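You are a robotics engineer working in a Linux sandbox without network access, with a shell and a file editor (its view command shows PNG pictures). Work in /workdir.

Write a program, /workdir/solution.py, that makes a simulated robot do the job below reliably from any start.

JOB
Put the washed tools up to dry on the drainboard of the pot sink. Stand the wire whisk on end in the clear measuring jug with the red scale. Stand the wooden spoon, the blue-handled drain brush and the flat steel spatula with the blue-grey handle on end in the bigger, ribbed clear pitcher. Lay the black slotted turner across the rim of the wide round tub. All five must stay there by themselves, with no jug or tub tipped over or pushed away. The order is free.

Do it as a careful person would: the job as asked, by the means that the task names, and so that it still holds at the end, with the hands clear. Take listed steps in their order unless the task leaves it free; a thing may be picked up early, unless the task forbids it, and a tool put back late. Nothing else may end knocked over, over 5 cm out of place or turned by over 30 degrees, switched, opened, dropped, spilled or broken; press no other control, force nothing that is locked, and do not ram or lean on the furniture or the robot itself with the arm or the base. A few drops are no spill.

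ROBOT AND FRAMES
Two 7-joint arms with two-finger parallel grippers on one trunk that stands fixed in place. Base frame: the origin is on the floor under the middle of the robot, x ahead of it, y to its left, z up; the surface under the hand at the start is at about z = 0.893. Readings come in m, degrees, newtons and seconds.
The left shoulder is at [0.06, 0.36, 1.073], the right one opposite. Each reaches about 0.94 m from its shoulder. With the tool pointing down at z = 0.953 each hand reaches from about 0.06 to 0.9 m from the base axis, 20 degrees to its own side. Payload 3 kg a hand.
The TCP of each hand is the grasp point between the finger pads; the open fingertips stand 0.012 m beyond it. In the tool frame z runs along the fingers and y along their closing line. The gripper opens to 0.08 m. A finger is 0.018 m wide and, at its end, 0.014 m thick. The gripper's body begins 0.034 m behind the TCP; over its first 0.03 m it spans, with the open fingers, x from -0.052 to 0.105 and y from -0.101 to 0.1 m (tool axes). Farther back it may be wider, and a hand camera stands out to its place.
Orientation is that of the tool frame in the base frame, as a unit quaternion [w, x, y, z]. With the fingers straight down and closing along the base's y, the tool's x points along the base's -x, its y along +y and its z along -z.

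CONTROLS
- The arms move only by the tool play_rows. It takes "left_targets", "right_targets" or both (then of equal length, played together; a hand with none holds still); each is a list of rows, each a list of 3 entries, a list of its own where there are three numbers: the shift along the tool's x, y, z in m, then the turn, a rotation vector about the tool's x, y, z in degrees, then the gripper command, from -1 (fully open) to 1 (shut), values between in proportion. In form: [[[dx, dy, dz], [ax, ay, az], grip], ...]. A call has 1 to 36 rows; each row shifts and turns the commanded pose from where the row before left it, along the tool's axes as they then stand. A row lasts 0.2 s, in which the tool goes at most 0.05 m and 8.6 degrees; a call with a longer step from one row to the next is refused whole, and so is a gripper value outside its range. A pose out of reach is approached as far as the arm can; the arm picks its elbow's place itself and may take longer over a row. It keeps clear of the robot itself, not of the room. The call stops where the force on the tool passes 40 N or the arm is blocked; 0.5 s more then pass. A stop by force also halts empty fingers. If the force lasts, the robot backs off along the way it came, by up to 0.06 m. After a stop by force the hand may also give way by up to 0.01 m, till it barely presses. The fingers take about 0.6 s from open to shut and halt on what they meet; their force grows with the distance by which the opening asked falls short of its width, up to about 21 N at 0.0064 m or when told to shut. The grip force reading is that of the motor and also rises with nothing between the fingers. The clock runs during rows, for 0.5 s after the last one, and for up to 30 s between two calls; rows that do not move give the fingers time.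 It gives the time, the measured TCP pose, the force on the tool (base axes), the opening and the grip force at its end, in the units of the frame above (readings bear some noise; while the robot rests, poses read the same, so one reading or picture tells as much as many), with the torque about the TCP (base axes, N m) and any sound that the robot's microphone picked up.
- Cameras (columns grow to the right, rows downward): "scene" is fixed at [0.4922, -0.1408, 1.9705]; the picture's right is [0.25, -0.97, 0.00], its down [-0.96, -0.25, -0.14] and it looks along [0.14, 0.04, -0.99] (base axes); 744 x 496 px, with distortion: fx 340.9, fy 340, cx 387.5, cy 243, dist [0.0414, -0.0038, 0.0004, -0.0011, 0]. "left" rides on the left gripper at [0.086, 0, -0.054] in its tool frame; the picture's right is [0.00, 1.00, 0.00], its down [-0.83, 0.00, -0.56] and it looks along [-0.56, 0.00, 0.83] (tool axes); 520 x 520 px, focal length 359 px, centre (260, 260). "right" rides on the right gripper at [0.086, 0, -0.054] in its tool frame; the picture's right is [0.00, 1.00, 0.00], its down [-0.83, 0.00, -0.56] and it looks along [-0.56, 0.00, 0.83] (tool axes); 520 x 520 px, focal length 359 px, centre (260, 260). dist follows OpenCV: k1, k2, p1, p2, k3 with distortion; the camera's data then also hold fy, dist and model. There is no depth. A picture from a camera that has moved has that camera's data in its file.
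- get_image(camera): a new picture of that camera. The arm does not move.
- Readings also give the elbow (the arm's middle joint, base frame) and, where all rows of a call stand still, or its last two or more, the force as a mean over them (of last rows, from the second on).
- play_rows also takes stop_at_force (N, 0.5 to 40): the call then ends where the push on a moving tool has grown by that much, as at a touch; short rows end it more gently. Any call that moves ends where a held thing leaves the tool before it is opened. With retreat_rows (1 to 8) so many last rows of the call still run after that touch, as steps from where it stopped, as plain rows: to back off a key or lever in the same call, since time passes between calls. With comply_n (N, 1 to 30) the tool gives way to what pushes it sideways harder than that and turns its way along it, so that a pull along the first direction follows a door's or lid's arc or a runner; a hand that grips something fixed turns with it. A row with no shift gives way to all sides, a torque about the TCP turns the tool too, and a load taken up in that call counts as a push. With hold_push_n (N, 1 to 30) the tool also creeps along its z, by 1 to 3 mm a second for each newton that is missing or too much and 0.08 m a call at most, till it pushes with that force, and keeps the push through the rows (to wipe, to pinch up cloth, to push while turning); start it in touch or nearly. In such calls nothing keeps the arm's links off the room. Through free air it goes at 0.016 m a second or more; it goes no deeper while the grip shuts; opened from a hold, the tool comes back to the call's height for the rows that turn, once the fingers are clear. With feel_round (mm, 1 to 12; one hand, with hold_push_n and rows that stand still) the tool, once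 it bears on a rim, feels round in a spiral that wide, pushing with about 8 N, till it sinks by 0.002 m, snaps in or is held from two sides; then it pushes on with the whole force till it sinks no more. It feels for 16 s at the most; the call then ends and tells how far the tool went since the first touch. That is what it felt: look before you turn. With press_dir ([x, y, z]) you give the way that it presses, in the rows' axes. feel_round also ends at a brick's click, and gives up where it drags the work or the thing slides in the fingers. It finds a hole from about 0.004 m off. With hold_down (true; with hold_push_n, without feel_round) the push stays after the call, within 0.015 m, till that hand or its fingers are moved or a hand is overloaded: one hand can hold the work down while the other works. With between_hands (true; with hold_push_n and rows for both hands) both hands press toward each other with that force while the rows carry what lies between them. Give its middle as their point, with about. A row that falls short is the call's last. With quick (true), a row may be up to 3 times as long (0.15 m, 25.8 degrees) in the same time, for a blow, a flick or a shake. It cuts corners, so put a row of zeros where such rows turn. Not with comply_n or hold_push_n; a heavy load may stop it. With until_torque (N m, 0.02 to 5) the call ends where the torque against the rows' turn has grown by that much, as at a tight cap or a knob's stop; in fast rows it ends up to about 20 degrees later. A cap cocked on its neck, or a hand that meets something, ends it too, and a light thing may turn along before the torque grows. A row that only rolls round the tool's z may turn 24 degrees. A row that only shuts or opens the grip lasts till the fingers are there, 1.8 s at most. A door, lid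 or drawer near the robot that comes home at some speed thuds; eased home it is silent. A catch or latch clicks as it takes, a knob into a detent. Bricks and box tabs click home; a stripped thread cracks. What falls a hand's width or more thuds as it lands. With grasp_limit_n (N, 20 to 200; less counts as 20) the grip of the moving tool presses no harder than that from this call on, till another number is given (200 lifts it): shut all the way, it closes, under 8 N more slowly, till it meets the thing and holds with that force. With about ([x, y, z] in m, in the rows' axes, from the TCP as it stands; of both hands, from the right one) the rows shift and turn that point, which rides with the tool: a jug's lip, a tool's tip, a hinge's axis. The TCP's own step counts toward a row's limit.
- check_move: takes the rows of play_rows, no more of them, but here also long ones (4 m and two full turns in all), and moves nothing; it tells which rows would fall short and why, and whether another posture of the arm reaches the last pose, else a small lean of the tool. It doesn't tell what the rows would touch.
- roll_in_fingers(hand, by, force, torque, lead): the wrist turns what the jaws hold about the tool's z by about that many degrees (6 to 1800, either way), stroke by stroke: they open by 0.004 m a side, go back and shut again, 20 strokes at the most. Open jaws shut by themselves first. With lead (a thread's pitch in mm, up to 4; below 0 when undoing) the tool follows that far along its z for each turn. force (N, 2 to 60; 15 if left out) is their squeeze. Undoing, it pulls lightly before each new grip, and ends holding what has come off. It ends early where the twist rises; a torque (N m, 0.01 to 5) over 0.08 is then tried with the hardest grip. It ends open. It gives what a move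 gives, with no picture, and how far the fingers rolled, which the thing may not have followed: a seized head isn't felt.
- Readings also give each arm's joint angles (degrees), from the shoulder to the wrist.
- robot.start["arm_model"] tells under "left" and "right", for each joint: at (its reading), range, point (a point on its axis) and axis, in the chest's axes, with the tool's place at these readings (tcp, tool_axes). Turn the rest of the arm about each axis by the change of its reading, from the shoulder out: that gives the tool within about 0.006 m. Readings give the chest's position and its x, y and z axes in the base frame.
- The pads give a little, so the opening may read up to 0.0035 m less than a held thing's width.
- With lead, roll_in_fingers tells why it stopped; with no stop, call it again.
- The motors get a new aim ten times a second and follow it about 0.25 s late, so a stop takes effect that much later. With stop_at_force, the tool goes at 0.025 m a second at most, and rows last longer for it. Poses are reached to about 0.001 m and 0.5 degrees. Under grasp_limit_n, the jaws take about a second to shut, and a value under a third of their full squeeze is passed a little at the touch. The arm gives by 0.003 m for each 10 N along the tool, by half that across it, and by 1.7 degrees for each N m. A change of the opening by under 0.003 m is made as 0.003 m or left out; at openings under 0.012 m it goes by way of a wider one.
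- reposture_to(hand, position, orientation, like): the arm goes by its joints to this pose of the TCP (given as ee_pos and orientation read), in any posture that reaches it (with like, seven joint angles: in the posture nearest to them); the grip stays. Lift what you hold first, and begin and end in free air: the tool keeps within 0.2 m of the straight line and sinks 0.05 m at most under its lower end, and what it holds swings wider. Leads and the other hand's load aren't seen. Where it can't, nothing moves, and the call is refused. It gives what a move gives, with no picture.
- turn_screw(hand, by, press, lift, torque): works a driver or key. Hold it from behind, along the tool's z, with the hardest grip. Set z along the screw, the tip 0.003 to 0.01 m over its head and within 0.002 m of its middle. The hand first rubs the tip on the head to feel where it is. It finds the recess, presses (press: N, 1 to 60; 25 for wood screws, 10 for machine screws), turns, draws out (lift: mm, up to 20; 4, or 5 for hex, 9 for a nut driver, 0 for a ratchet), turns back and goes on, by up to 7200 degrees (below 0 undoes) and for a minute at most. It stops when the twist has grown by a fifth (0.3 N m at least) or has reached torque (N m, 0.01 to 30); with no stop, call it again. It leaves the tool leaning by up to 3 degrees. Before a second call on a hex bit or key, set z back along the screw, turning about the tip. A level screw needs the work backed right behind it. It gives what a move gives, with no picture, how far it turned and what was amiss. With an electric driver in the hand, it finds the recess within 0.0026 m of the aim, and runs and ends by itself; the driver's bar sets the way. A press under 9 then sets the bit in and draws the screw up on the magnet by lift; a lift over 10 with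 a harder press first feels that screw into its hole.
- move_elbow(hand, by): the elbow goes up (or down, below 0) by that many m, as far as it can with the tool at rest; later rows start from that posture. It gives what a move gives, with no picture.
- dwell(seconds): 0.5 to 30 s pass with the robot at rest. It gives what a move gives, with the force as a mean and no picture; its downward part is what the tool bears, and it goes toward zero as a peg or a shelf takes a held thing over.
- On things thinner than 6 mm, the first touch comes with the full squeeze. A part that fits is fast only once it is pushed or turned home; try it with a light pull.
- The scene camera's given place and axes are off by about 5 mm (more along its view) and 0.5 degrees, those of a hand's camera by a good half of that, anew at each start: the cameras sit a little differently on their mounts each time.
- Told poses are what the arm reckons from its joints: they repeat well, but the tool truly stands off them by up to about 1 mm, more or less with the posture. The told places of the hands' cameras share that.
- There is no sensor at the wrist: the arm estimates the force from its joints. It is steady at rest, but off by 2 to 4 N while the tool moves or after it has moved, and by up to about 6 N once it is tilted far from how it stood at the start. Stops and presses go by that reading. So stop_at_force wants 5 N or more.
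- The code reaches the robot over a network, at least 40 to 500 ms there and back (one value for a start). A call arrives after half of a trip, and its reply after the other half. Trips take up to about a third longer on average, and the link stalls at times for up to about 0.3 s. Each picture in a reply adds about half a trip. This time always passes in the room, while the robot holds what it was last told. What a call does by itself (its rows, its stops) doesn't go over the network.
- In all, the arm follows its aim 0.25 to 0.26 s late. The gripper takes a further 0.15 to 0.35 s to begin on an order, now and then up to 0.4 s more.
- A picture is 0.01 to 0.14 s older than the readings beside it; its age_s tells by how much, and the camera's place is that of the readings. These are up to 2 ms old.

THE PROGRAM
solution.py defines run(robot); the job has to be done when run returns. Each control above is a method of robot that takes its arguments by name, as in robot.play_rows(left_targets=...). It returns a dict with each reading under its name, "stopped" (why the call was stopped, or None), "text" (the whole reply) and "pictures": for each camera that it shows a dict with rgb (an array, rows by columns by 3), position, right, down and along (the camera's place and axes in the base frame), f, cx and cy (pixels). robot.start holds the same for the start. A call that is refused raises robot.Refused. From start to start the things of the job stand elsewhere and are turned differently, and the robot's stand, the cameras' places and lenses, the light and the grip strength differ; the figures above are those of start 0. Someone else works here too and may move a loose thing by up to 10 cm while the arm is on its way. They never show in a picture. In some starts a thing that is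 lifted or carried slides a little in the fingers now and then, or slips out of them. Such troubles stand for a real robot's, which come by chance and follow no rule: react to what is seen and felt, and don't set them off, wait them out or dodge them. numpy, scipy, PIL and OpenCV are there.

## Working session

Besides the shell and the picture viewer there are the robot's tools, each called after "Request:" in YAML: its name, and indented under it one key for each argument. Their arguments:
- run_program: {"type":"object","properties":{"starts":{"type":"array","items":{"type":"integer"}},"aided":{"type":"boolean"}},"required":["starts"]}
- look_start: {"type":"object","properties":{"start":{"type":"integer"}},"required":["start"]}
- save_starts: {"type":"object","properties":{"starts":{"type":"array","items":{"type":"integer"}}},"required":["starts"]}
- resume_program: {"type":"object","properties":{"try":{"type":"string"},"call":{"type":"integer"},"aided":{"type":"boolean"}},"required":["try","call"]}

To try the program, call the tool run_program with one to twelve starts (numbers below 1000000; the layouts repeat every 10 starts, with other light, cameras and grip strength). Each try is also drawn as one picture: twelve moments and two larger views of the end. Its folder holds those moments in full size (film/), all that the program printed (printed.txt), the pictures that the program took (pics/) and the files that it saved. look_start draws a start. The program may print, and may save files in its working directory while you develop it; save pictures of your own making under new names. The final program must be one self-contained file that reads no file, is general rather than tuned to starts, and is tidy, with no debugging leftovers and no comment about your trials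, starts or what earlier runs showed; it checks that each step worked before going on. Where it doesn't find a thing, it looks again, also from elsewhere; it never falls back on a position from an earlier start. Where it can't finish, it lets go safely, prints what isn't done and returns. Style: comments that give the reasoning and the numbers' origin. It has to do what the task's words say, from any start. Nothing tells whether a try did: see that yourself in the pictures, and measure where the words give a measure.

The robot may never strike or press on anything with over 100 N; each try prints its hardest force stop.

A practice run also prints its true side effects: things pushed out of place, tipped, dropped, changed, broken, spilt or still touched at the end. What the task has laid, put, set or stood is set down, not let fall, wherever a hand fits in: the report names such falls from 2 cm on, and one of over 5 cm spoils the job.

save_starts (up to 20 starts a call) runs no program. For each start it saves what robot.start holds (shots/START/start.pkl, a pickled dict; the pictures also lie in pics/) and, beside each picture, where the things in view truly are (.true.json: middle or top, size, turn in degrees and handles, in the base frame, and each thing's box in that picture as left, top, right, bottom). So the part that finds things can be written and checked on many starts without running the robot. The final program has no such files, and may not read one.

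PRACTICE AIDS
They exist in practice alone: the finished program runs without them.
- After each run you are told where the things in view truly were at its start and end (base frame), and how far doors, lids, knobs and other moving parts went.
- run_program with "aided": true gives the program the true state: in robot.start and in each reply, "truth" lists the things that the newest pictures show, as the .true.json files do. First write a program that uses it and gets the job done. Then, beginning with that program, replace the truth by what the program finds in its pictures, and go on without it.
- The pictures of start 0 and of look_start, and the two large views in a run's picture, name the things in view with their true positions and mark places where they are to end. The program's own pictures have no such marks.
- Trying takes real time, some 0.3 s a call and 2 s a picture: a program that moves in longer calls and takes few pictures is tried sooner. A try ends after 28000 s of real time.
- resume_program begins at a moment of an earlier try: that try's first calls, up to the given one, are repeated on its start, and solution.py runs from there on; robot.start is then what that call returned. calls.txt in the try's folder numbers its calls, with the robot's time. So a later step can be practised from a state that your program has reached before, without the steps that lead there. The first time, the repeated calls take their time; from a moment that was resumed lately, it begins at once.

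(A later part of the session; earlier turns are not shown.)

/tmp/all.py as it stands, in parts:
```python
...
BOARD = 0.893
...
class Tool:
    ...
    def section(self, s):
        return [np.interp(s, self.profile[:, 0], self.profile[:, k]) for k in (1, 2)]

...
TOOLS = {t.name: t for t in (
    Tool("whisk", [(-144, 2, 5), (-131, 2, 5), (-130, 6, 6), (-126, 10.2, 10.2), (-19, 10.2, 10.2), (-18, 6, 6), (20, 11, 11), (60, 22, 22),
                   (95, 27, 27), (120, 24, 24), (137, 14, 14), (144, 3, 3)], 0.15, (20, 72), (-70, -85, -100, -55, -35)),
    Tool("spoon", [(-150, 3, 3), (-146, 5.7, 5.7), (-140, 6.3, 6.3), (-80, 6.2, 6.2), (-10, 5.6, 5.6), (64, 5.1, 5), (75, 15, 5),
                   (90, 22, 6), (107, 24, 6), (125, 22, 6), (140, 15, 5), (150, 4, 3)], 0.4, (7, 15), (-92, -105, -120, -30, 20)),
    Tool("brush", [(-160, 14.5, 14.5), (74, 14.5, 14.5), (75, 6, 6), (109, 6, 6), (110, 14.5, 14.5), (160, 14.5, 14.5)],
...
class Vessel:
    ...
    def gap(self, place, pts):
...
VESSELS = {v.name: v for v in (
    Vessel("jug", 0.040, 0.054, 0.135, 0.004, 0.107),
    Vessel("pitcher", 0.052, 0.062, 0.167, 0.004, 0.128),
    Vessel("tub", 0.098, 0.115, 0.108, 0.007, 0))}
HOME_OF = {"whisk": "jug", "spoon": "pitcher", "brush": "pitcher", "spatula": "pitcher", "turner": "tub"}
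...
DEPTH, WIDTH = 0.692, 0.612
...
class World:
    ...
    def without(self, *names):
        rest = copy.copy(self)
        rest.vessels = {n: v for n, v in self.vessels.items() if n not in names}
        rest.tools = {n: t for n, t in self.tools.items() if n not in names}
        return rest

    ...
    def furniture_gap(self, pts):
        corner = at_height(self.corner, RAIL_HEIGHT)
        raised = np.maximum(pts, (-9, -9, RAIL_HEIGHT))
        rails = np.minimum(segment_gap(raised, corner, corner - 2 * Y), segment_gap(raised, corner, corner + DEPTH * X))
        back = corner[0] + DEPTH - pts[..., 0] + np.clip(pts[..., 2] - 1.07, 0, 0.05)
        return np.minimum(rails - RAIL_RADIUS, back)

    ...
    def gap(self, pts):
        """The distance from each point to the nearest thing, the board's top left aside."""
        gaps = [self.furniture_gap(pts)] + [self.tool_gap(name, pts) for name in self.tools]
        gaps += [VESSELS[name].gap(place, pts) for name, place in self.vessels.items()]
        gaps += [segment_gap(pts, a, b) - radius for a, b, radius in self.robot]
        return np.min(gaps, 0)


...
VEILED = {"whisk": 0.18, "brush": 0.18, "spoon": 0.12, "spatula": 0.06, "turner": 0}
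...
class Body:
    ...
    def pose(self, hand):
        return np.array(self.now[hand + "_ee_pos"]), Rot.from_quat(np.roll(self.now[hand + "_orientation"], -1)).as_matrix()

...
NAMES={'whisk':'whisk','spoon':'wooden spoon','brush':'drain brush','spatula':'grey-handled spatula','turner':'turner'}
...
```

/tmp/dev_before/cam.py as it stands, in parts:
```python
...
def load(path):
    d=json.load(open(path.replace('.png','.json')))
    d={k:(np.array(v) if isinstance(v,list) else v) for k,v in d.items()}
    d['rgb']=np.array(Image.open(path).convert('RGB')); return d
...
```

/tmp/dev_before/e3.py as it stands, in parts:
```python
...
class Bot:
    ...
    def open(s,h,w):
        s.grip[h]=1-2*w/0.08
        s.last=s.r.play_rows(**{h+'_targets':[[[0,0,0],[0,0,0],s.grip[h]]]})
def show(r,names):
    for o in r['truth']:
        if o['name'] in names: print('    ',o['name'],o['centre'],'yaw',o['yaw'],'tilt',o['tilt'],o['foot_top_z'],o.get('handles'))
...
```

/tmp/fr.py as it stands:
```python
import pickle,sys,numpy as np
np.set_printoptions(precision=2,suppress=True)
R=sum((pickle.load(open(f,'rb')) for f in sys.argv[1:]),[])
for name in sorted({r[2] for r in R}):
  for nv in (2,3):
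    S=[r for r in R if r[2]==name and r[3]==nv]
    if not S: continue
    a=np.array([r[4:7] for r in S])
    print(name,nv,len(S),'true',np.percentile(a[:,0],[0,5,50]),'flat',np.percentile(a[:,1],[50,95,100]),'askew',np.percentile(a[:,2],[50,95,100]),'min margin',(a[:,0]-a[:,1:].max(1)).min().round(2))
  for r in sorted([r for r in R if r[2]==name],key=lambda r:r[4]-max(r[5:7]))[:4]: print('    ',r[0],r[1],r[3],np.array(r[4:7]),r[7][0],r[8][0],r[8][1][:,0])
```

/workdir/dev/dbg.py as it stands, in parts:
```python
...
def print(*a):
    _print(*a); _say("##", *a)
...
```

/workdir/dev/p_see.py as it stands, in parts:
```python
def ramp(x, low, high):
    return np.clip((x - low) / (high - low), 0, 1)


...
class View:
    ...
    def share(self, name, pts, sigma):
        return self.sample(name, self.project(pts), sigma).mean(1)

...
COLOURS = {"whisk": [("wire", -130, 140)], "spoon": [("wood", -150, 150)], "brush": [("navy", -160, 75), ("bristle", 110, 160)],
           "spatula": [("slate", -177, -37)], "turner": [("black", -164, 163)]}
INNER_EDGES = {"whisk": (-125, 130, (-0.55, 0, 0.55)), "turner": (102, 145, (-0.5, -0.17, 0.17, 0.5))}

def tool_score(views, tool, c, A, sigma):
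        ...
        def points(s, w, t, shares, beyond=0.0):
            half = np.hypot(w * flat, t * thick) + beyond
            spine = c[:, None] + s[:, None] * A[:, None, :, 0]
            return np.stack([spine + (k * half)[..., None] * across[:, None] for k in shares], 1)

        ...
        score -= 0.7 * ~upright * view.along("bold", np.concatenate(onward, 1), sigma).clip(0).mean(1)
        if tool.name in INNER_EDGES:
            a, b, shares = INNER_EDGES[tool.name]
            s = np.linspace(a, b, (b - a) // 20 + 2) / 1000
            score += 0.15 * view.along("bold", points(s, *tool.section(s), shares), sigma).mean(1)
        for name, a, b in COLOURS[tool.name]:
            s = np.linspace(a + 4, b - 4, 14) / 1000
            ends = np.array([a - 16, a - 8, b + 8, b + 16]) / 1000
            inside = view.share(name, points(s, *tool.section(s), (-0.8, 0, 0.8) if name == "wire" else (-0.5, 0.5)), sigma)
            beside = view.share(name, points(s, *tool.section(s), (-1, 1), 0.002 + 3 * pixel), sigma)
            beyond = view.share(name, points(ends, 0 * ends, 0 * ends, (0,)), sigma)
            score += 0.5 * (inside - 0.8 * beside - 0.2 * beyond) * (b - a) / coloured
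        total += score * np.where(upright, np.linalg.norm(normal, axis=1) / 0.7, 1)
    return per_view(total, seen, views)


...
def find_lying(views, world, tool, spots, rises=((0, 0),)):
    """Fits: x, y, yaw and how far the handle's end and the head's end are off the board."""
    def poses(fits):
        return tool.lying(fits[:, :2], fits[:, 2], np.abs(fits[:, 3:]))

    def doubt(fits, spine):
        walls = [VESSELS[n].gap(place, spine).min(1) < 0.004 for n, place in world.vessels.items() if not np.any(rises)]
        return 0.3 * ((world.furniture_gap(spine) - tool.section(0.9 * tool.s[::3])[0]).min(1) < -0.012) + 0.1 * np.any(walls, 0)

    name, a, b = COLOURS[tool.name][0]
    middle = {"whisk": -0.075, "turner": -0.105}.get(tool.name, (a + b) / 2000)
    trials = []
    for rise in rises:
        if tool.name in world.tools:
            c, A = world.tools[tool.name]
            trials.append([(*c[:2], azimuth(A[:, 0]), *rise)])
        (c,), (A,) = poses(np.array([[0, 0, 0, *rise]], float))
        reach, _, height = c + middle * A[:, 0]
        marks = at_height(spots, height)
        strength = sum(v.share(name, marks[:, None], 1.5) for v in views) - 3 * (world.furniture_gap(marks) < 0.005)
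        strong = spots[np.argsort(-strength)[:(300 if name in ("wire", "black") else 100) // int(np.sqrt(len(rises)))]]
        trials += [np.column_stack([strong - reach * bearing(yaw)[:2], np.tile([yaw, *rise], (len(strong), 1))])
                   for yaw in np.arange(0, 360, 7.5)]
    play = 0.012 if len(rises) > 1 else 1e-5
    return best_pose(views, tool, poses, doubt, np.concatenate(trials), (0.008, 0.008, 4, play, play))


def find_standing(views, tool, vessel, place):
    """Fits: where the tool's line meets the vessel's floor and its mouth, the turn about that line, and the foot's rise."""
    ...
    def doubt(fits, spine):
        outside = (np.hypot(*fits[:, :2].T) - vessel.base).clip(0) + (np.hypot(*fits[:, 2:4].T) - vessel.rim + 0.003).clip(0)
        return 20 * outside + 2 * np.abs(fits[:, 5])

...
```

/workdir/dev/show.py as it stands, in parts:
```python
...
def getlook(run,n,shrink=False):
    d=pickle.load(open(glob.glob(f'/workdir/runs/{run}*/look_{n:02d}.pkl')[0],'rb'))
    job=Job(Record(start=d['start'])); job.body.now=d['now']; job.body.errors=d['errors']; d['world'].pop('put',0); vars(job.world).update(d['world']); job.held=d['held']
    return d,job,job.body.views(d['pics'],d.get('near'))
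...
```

View /tmp/m.png

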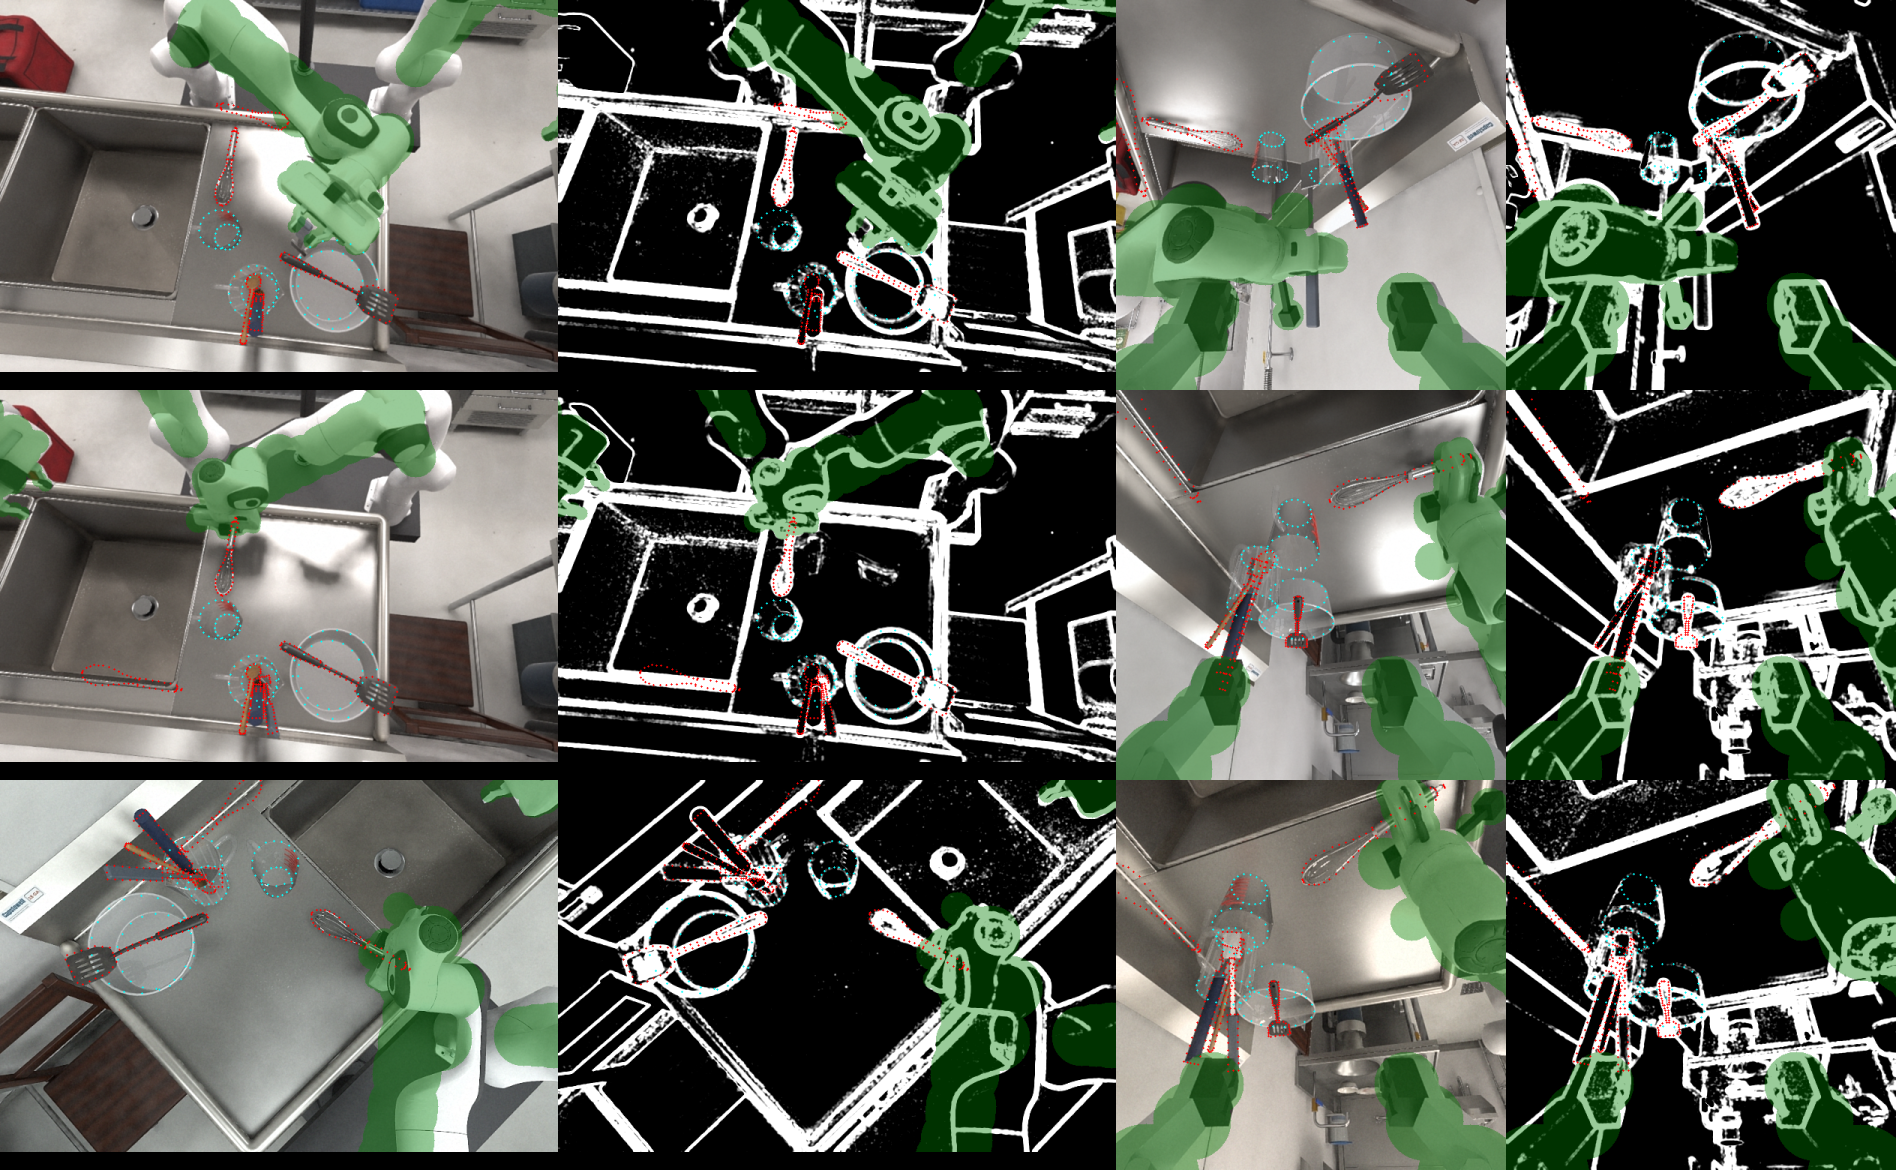

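```bash
cd /workdir; python3 - <<'E'
s=open('dev/p_see.py').read()
old=s[s.index("    def doubt(fits, spine):\n        walls"):s.index("    name, a, b = COLOURS[tool.name][0]")]
new='''    def doubt(fits, spine):
        radii = tool.section(0.9 * tool.s[::3])[0]
        total = 0.3 * ((world.furniture_gap(spine) - radii).min(1) < -0.012) + 0.2 * (spine[:, 5, 1] < world.corner[1] - WIDTH)
        if not np.any(rises):
            return total + 0.1 * np.any([VESSELS[n].gap(place, spine).min(1) < 0.004 for n, place in world.vessels.items()], 0)
        gaps = np.minimum(world.without(tool.name).gap(spine), spine[..., 2] - BOARD) - radii
        return total + 0.3 * ramp(np.maximum(gaps[:, :7].min(1), gaps[:, 4:].min(1)), 0.012, 0.03)

'''
s=s.replace(old,new)
s=s.replace('''            inside = view.share(name, points(s, *tool.section(s), (-0.8, 0, 0.8) if name == "wire" else (-0.5, 0.5)), sigma)
''','''            if VAR in ("2","3","4") and name == "wire":
                inside = np.min([view.share(name, points(s, *tool.section(s), (k,)), sigma) for k in (-0.8, 0, 0.8)], 0)
            else:
                inside = view.share(name, points(s, *tool.section(s), (-0.8, 0, 0.8) if name == "wire" else (-0.5, 0.5)), sigma)
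''')
s=s.replace('INNER_EDGES = {','''import os
VAR = os.environ.get("VAR", "1")
if VAR == "3": COLOURS["whisk"] = [("wire", 20, 140)]
if VAR == "4": COLOURS["whisk"] = [("wire", -60, 140)]
INNER_EDGES = {''')
open('dev/p_see.py','w').write(s)
E
export OMP_NUM_THREADS=1 OPENBLAS_NUM_THREADS=1; R=$(cd runs; ls -d 013* 015*)
(VAR=1 python3 dev/false.py /tmp/g1.pkl whisk 3 $R;) &
VAR=3 python3 dev/false.py /tmp/g3.pkl whisk 3 $R; wait; for v in 1 3; do python3 /tmp/fr.py /tmp/g$v.pkl; done
```

```text
whisk 2 95 true [0.26 0.39 0.57] flat [0.33 0.42 0.46] askew [0.33 0.4  0.44] min margin -0.17
whisk 3 30 true [0.47 0.49 0.59] flat [0.27 0.29 0.3 ] askew [0.26 0.33 0.34] min margin 0.16
     015_start87 11 2 [0.26 0.43 0.35] [ 0.54 -0.31  0.91] [ 0.54 -0.3   0.92] [0.99 0.12 0.11]
     015_start83 25 2 [0.39 0.4  0.3 ] [ 0.52 -0.36  0.91] [0.4  0.24 0.94] [-0.97 -0.22 -0.07]
     013_start61 18 2 [0.39 0.35 0.4 ] [ 0.68 -0.26  0.91] [0.84 0.15 1.01] [-0.19 -0.96  0.19]
     013_start65 18 2 [0.39 0.31 0.37] [ 0.88 -0.28  0.91] [ 0.87 -0.25  0.93] [ 0.08 -0.99  0.11]
whisk 2 95 true [0.25 0.29 0.49] flat [0.14 0.23 0.3 ] askew [0.24 0.32 0.37] min margin 0.03
whisk 3 30 true [0.35 0.37 0.5 ] flat [0.09 0.17 0.2 ] askew [0.18 0.21 0.23] min margin 0.17
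     013_start62 18 2 [0.26 0.18 0.24] [ 0.77 -0.34  0.91] [ 0.31 -0.15  0.96] [-0.03  0.97  0.25]
     013_start66 9 2 [0.28 0.1  0.24] [ 0.72 -0.3   0.91] [0.28 0.12 0.95] [-0.08 -1.    0.06]
     013_start69 7 2 [0.3  0.09 0.25] [ 0.84 -0.23  0.91] [0.49 0.28 0.94] [ 0.97 -0.25 -0.05]
     015_start86 11 2 [0.25 0.19 0.17] [ 0.44 -0.29  0.91] [0.92 0.15 0.96] [ 0.01  0.97 -0.24]
```

```bash
cd /workdir; export OMP_NUM_THREADS=1 OPENBLAS_NUM_THREADS=1; R=$(cd runs; ls -d 013* 015*)
VAR=2 python3 dev/false.py /tmp/g2.pkl whisk 3 $R &
VAR=4 python3 dev/false.py /tmp/g4.pkl whisk 3 $R; wait; for v in 2 4; do python3 /tmp/fr.py /tmp/g$v.pkl; done; python3 dev/show.py 015_start87:11 015_start87:11:wire
```

```text
whisk 2 95 true [0.24 0.36 0.52] flat [0.25 0.35 0.37] askew [0.29 0.34 0.38] min margin -0.1
whisk 3 30 true [0.44 0.47 0.57] flat [0.19 0.22 0.23] askew [0.22 0.27 0.28] min margin 0.22
     015_start87 11 2 [0.24 0.34 0.28] [ 0.54 -0.3   0.91] [0.87 0.08 1.  ] [0.1  0.98 0.17]
     013_start68 8 2 [0.29 0.2  0.31] [0.63 0.09 0.91] [0.23 0.12 0.94] [-0.05 -0.99  0.11]
     013_start63 14 2 [0.38 0.37 0.31] [ 0.93 -0.29  0.91] [ 0.93 -0.28  0.93] [ 0.03 -0.98  0.17]
     013_start60 15 2 [0.36 0.15 0.34] [ 0.95 -0.3   0.91] [ 0.31 -0.03  0.95] [-0.34  0.93 -0.13]
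whisk 2 95 true [0.28 0.35 0.52] flat [0.21 0.32 0.33] askew [0.26 0.33 0.4 ] min margin -0.03
whisk 3 30 true [0.42 0.43 0.53] flat [0.14 0.19 0.19] askew [0.22 0.26 0.28] min margin 0.16
     015_start87 11 2 [0.28 0.32 0.27] [ 0.5  -0.3   0.91] [0.87 0.04 0.99] [-0.07 -0.97 -0.25]
     013_start63 14 2 [0.31 0.27 0.29] [ 0.93 -0.28  0.91] [ 0.92 -0.28  0.93] [ 0.06 -0.98  0.16]
     013_start60 15 2 [0.37 0.23 0.31] [ 0.98 -0.23  0.91] [ 0.3  -0.02  0.95] [-0.29  0.95 -0.14]
     013_start62 18 2 [0.31 0.18 0.25] [ 0.77 -0.34  0.91] [0.32 0.02 0.96] [-0.25  0.97  0.07]
```

View /tmp/m.png

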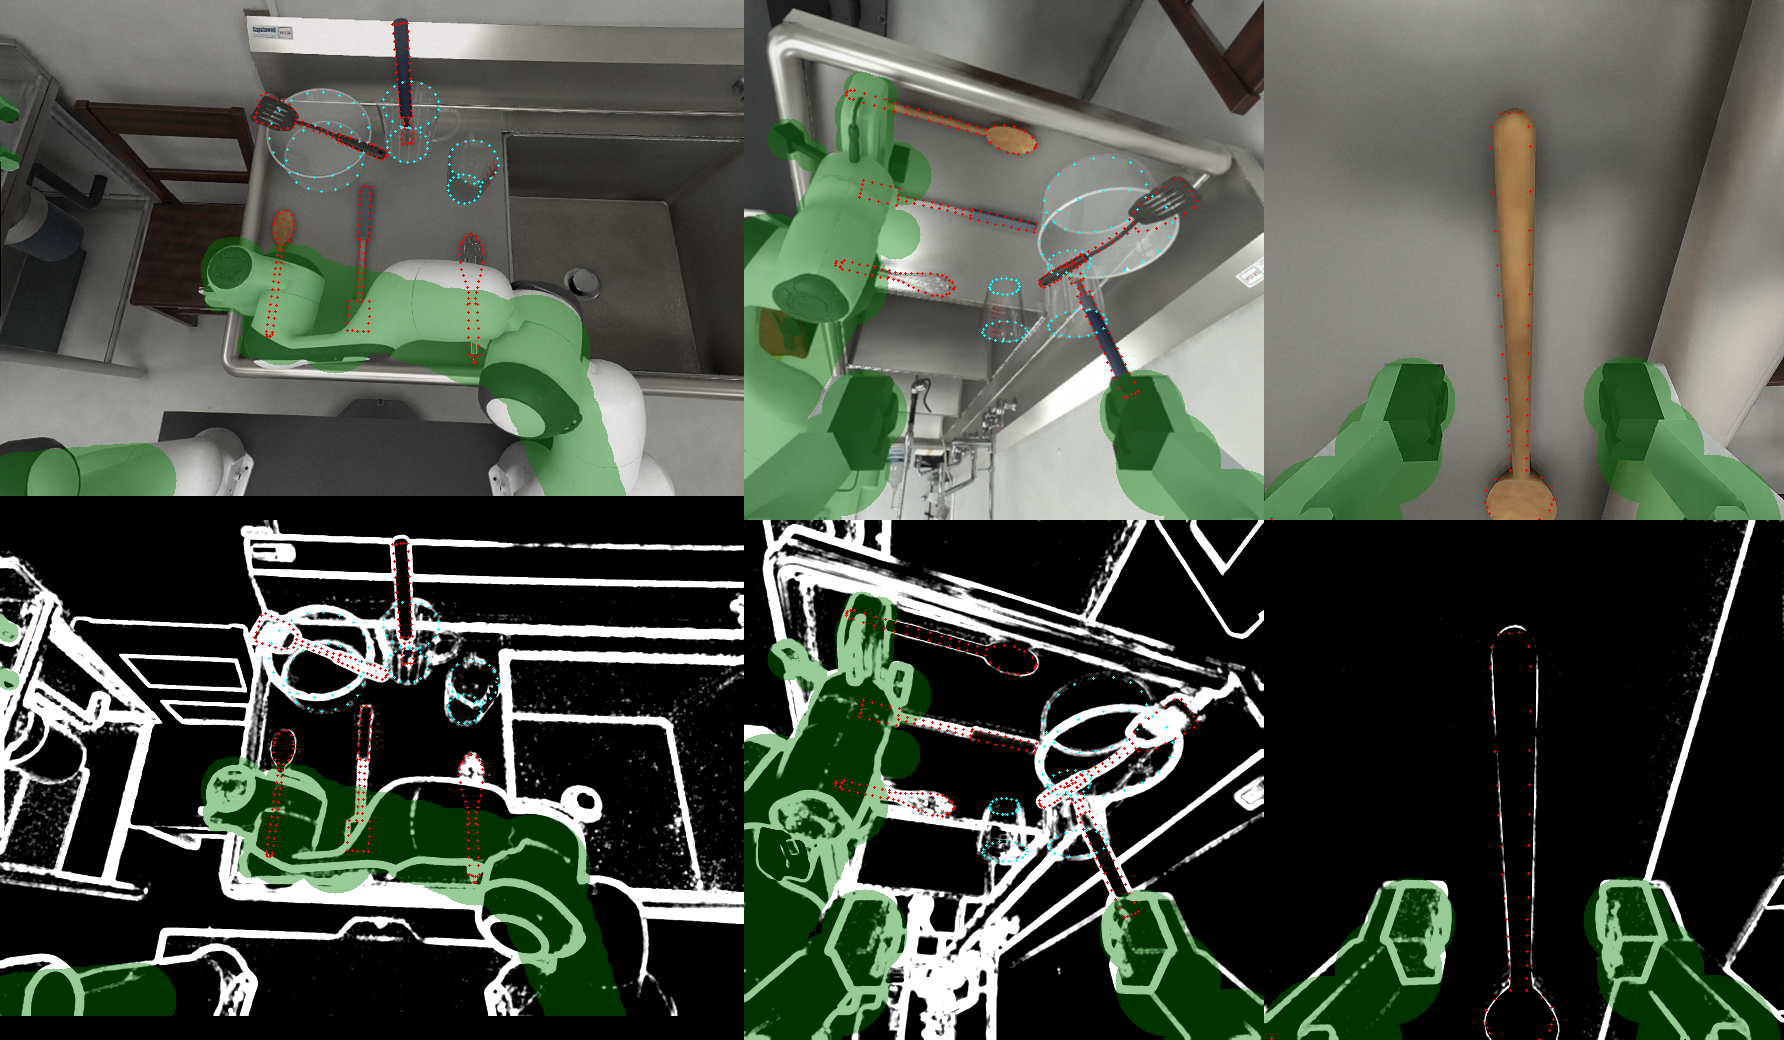

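```bash
cd /workdir; python3 - <<'E'
s=open('dev/p_see.py').read()
a=s.index('            if VAR in ("2"'); b=s.index('            beside = view.share')
s=s[:a]+'''            inside = np.min([view.share(name, points(s, *tool.section(s), (k,)), sigma)
                             for k in ((-0.8, 0, 0.8) if name == "wire" else (-0.5, 0.5))], 0)
'''+s[b:]
a=s.index('import os\nVAR'); b=s.index('INNER_EDGES = {')
s=s[:a]+s[b:]
open('dev/p_see.py','w').write(s)
E
export OMP_NUM_THREADS=1 OPENBLAS_NUM_THREADS=1
python3 dev/false.py /tmp/h1.pkl whisk,spatula,turner,spoon,brush 3 $(cd runs; ls -d 015*) &
python3 dev/false.py /tmp/h2.pkl whisk,spatula,turner,spoon,brush 3 $(cd runs; ls -d 013*); wait; python3 /tmp/fr.py /tmp/h1.pkl /tmp/h2.pkl
```

```text
brush 2 34 true [0.35 0.41 0.56] flat [0.09 0.1  0.11] askew [0.12 0.19 0.24] min margin 0.2
brush 3 3 true [0.69 0.69 0.71] flat [0.06 0.06 0.06] askew [0.07 0.07 0.07] min margin 0.64
     015_start87 7 2 [0.35 0.1  0.14] [ 0.74 -0.3   0.91] [0.58 0.26 0.95] [ 1.   -0.   -0.04]
     015_start84 3 2 [0.37 0.07 0.09] [0.83 0.31 0.91] [0.54 0.3  0.94] [-0.87 -0.5  -0.07]
     015_start83 6 2 [0.51 0.1  0.19] [ 0.76 -0.35  0.91] [0.59 0.22 0.94] [ 1.    0.   -0.01]
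     013_start69 4 2 [0.42 0.1  0.06] [0.62 0.25 0.91] [0.59 0.29 0.95] [0.92 0.26 0.28]
spatula 2 65 true [0.23 0.41 0.65] flat [0.12 0.21 0.25] askew [0.21 0.3  0.32] min margin 0.08
spatula 3 24 true [0.57 0.59 0.64] flat [0.11 0.15 0.46] askew [0.13 0.18 0.53] min margin 0.05
     015_start82 7 3 [0.59 0.46 0.53] [0.53 0.1  0.9 ] [0.53 0.09 0.91] [ 1.    0.01 -0.03]
     013_start69 4 2 [0.31 0.1  0.24] [0.54 0.09 0.9 ] [0.62 0.28 0.96] [ 0.77  0.52 -0.38]
     013_start63 2 2 [0.23 0.12 0.12] [ 0.59 -0.36  0.9 ] [ 0.26 -0.25  0.93] [ 0.21  0.96 -0.16]
     015_start84 3 2 [0.46 0.24 0.28] [0.5  0.11 0.9 ] [0.68 0.32 0.96] [ 0.76  0.54 -0.37]
spoon 2 49 true [0.39 0.42 0.63] flat [0.15 0.2  0.24] askew [0.15 0.26 0.3 ] min margin 0.21
spoon 3 16 true [0.69 0.7  0.74] flat [0.14 0.17 0.2 ] askew [0.1  0.14 0.14] min margin 0.55
     013_start61 6 2 [0.48 0.11 0.27] [0.52 0.17 0.9 ] [0.53 0.33 0.92] [ 1.   -0.05 -0.03]
     013_start65 6 2 [0.48 0.11 0.26] [0.36 0.24 0.9 ] [0.49 0.24 0.94] [-0.98  0.16 -0.13]
     015_start89 3 2 [0.39 0.16 0.15] [0.37 0.25 0.9 ] [0.35 0.21 0.92] [ 0.93 -0.33  0.15]
     013_start69 4 2 [0.42 0.16 0.13] [0.36 0.25 0.9 ] [0.5  0.19 0.96] [ 0.87 -0.28  0.4 ]
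turner 2 3 true [0.46 0.46 0.47] flat [0.23 0.26 0.26] askew [0.24 0.32 0.33] min margin 0.23
     013_start63 2 2 [0.46 0.23 0.2 ] [ 0.93 -0.26  0.9 ] [0.25 0.01 0.94] [-0.37 -0.9  -0.21]
     013_start67 4 2 [0.47 0.14 0.24] [ 0.7 -0.3  0.9] [ 0.24 -0.25  0.94] [-0.42 -0.88 -0.23]
     013_start68 2 2 [0.59 0.26 0.33] [0.21 0.28 0.9 ] [0.21 0.28 0.92] [-0.15  0.98 -0.1 ]
whisk 2 98 true [0.28 0.35 0.51] flat [0.24 0.34 0.37] askew [0.29 0.34 0.38] min margin -0.04
whisk 3 29 true [0.44 0.47 0.57] flat [0.2  0.23 0.26] askew [0.22 0.25 0.28] min margin 0.22
     015_start88 15 2 [0.28 0.28 0.32] [ 0.66 -0.3   0.91] [0.8  0.25 1.02] [-0.62 -0.03  0.79]
     013_start68 8 2 [0.29 0.19 0.3 ] [0.64 0.07 0.91] [0.23 0.12 0.93] [-0.04 -0.99  0.13]
     013_start63 14 2 [0.38 0.37 0.31] [ 0.93 -0.29  0.91] [ 0.93 -0.28  0.93] [ 0.03 -0.99  0.17]
     015_start84 21 2 [0.34 0.33 0.25] [ 0.46 -0.25  0.91] [ 0.31 -0.1   0.94] [-0.25 -0.94  0.25]
```

```bash
cd /workdir; python3 - <<'E'
s=open('dev/p_see.py').read()
a=s.index('            inside = np.min([view.share'); b=s.index('            beside = view.share')
s=s[:a]+'''            lanes = ((-0.8,), (0,), (0.8,)) if name == "wire" else ((-0.5, 0.5),)
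            inside = np.min([view.share(name, points(s, *tool.section(s), lane), sigma) for lane in lanes], 0)
'''+s[b:]
open('dev/p_see.py','w').write(s)
E
cat > /tmp/fs.py <<'E'
import sys,re
exec(open('/workdir/dev/show.py').read())
cv2.setNumThreads(1)
for run in sys.argv[1:]:
    out={}
    fs=sorted(glob.glob(f'/workdir/runs/{run}/look_*.pkl'))
    for f in fs:
        n=int(f[-6:-4]); d=pickle.load(open(f,'rb'))
        if d['near'] is not None or n==1: continue
        T={o['name']:o for o in d['truth']}
        if f!=fs[-1] and n>9: continue
        d,job,V=getlook(run,n); w=job.world
        for name in ('whisk','brush','spoon','spatula') if f==fs[-1] else ('whisk',):
            v=VESSELS[HOME_OF[name]]; fit=find_standing(V,TOOLS[name],v,w.vessels[v.name]); c=T[NAMES[name]]['centre']
            out.setdefault(name+('' if c[2]>1 else '-empty'),[]).append(f"{fit.score+VEILED[name]:.2f}"+(f"({1000*np.linalg.norm(fit.pose[0]-c):.0f})" if c[2]>1 else ''))
    print(run,*[f"{k}: {' '.join(v)} |" for k,v in out.items()],flush=True)
E
export OMP_NUM_THREADS=1 OPENBLAS_NUM_THREADS=1
python3 /tmp/fs.py $(cd runs; ls -d 015* 012*) > /tmp/fs1.txt 2>&1 & python3 /tmp/fs.py $(cd runs; ls -d 013*) > /tmp/fs2.txt 2>&1; wait; cat /tmp/fs1.txt /tmp/fs2.txt
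```

```text
012_start58 whisk-empty: 0.28 | whisk: 0.55(13) | brush: 0.88(4) | spoon: 0.78(6) | spatula: 0.70(4) |
015_start80 whisk-empty: 0.29 0.29 | whisk: 0.64(7) | brush: 0.71(4) | spoon: 0.80(3) | spatula: 0.64(4) |
015_start81 whisk-empty: 0.30 0.31 | whisk: 0.62(7) | brush: 0.73(7) | spoon: 0.65(2) | spatula: 0.79(2) |
015_start82 whisk-empty: 0.27 0.27 | whisk: 0.52(9) | brush: 0.73(4) | spoon: 0.85(3) | spatula: 0.58(3) |
015_start83 whisk-empty: 0.28 0.28 | whisk: 0.43(6) | brush: 0.76(2) | spoon: 0.83(2) | spatula: 0.56(3) |
015_start84 whisk-empty: 0.28 0.28 | whisk: 0.60(6) | brush: 0.54(2) | spoon: 0.41(6) | spatula: 0.53(5) |
015_start85 whisk-empty: 0.29 | whisk: 0.60(6) | brush: 0.72(2) | spoon: 0.62(1) | spatula: 0.68(4) |
015_start86 whisk-empty: 0.30 0.29 | whisk: 0.57(11) | brush: 0.61(4) | spoon: 0.56(2) | spatula: 0.64(2) |
015_start87 whisk-empty: 0.28 | whisk: 0.58(8) | brush: 0.85(2) | spoon: 0.74(1) | spatula: 0.78(4) |
015_start88 whisk-empty: 0.30 0.31 | whisk: 0.53(8) | brush: 0.86(4) | spoon: 0.73(2) | spatula: 0.79(2) |
015_start89 whisk-empty: 0.32 0.32 | whisk: 0.53(12) | brush: 0.60(3) | spoon: 0.69(2) | spatula: 0.46(9) |
013_start60 whisk-empty: 0.34 0.32 | whisk: 0.62(8) | brush: 0.77(2) | spoon: 0.74(1) | spatula: 0.63(1) |
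013_start61 whisk-empty: 0.29 0.30 | whisk: 0.65(8) | brush: 0.58(4) | spoon: 0.79(2) | spatula: 0.78(2) |
013_start62 whisk-empty: 0.29 0.28 | whisk: 0.73(9) | brush: 0.61(2) | spoon: 0.74(3) | spatula: 0.77(2) |
013_start63 whisk-empty: 0.28 | whisk: 0.52(7) | brush: 0.78(2) | spoon: 0.67(3) | spatula: 0.80(3) |
013_start64 whisk-empty: 0.26 0.30 | whisk: 0.64(8) | brush: 0.64(1) | spoon: 0.68(2) | spatula: 0.66(4) |
013_start65 whisk-empty: 0.31 0.29 | whisk: 0.72(7) | brush: 0.76(1) | spoon: 0.73(2) | spatula: 0.73(3) |
013_start66 whisk-empty: 0.30 0.31 | whisk: 0.59(11) | brush: 0.65(9) | spoon: 0.51(3) | spatula: 0.56(3) |
013_start67 whisk-empty: 0.30 0.28 | whisk: 0.52(7) | brush: 0.71(2) | spoon: 0.58(1) | spatula: 0.60(1) |
013_start68 whisk-empty: 0.30 | whisk: 0.45(8) | brush: 0.66(1) | spoon: 0.56(4) | spatula: 0.64(4) |
013_start69 whisk-empty: 0.31 0.32 | whisk: 0.52(15) | brush: 0.73(0) | spoon: 0.72(2) | spatula: 0.72(2) |
```

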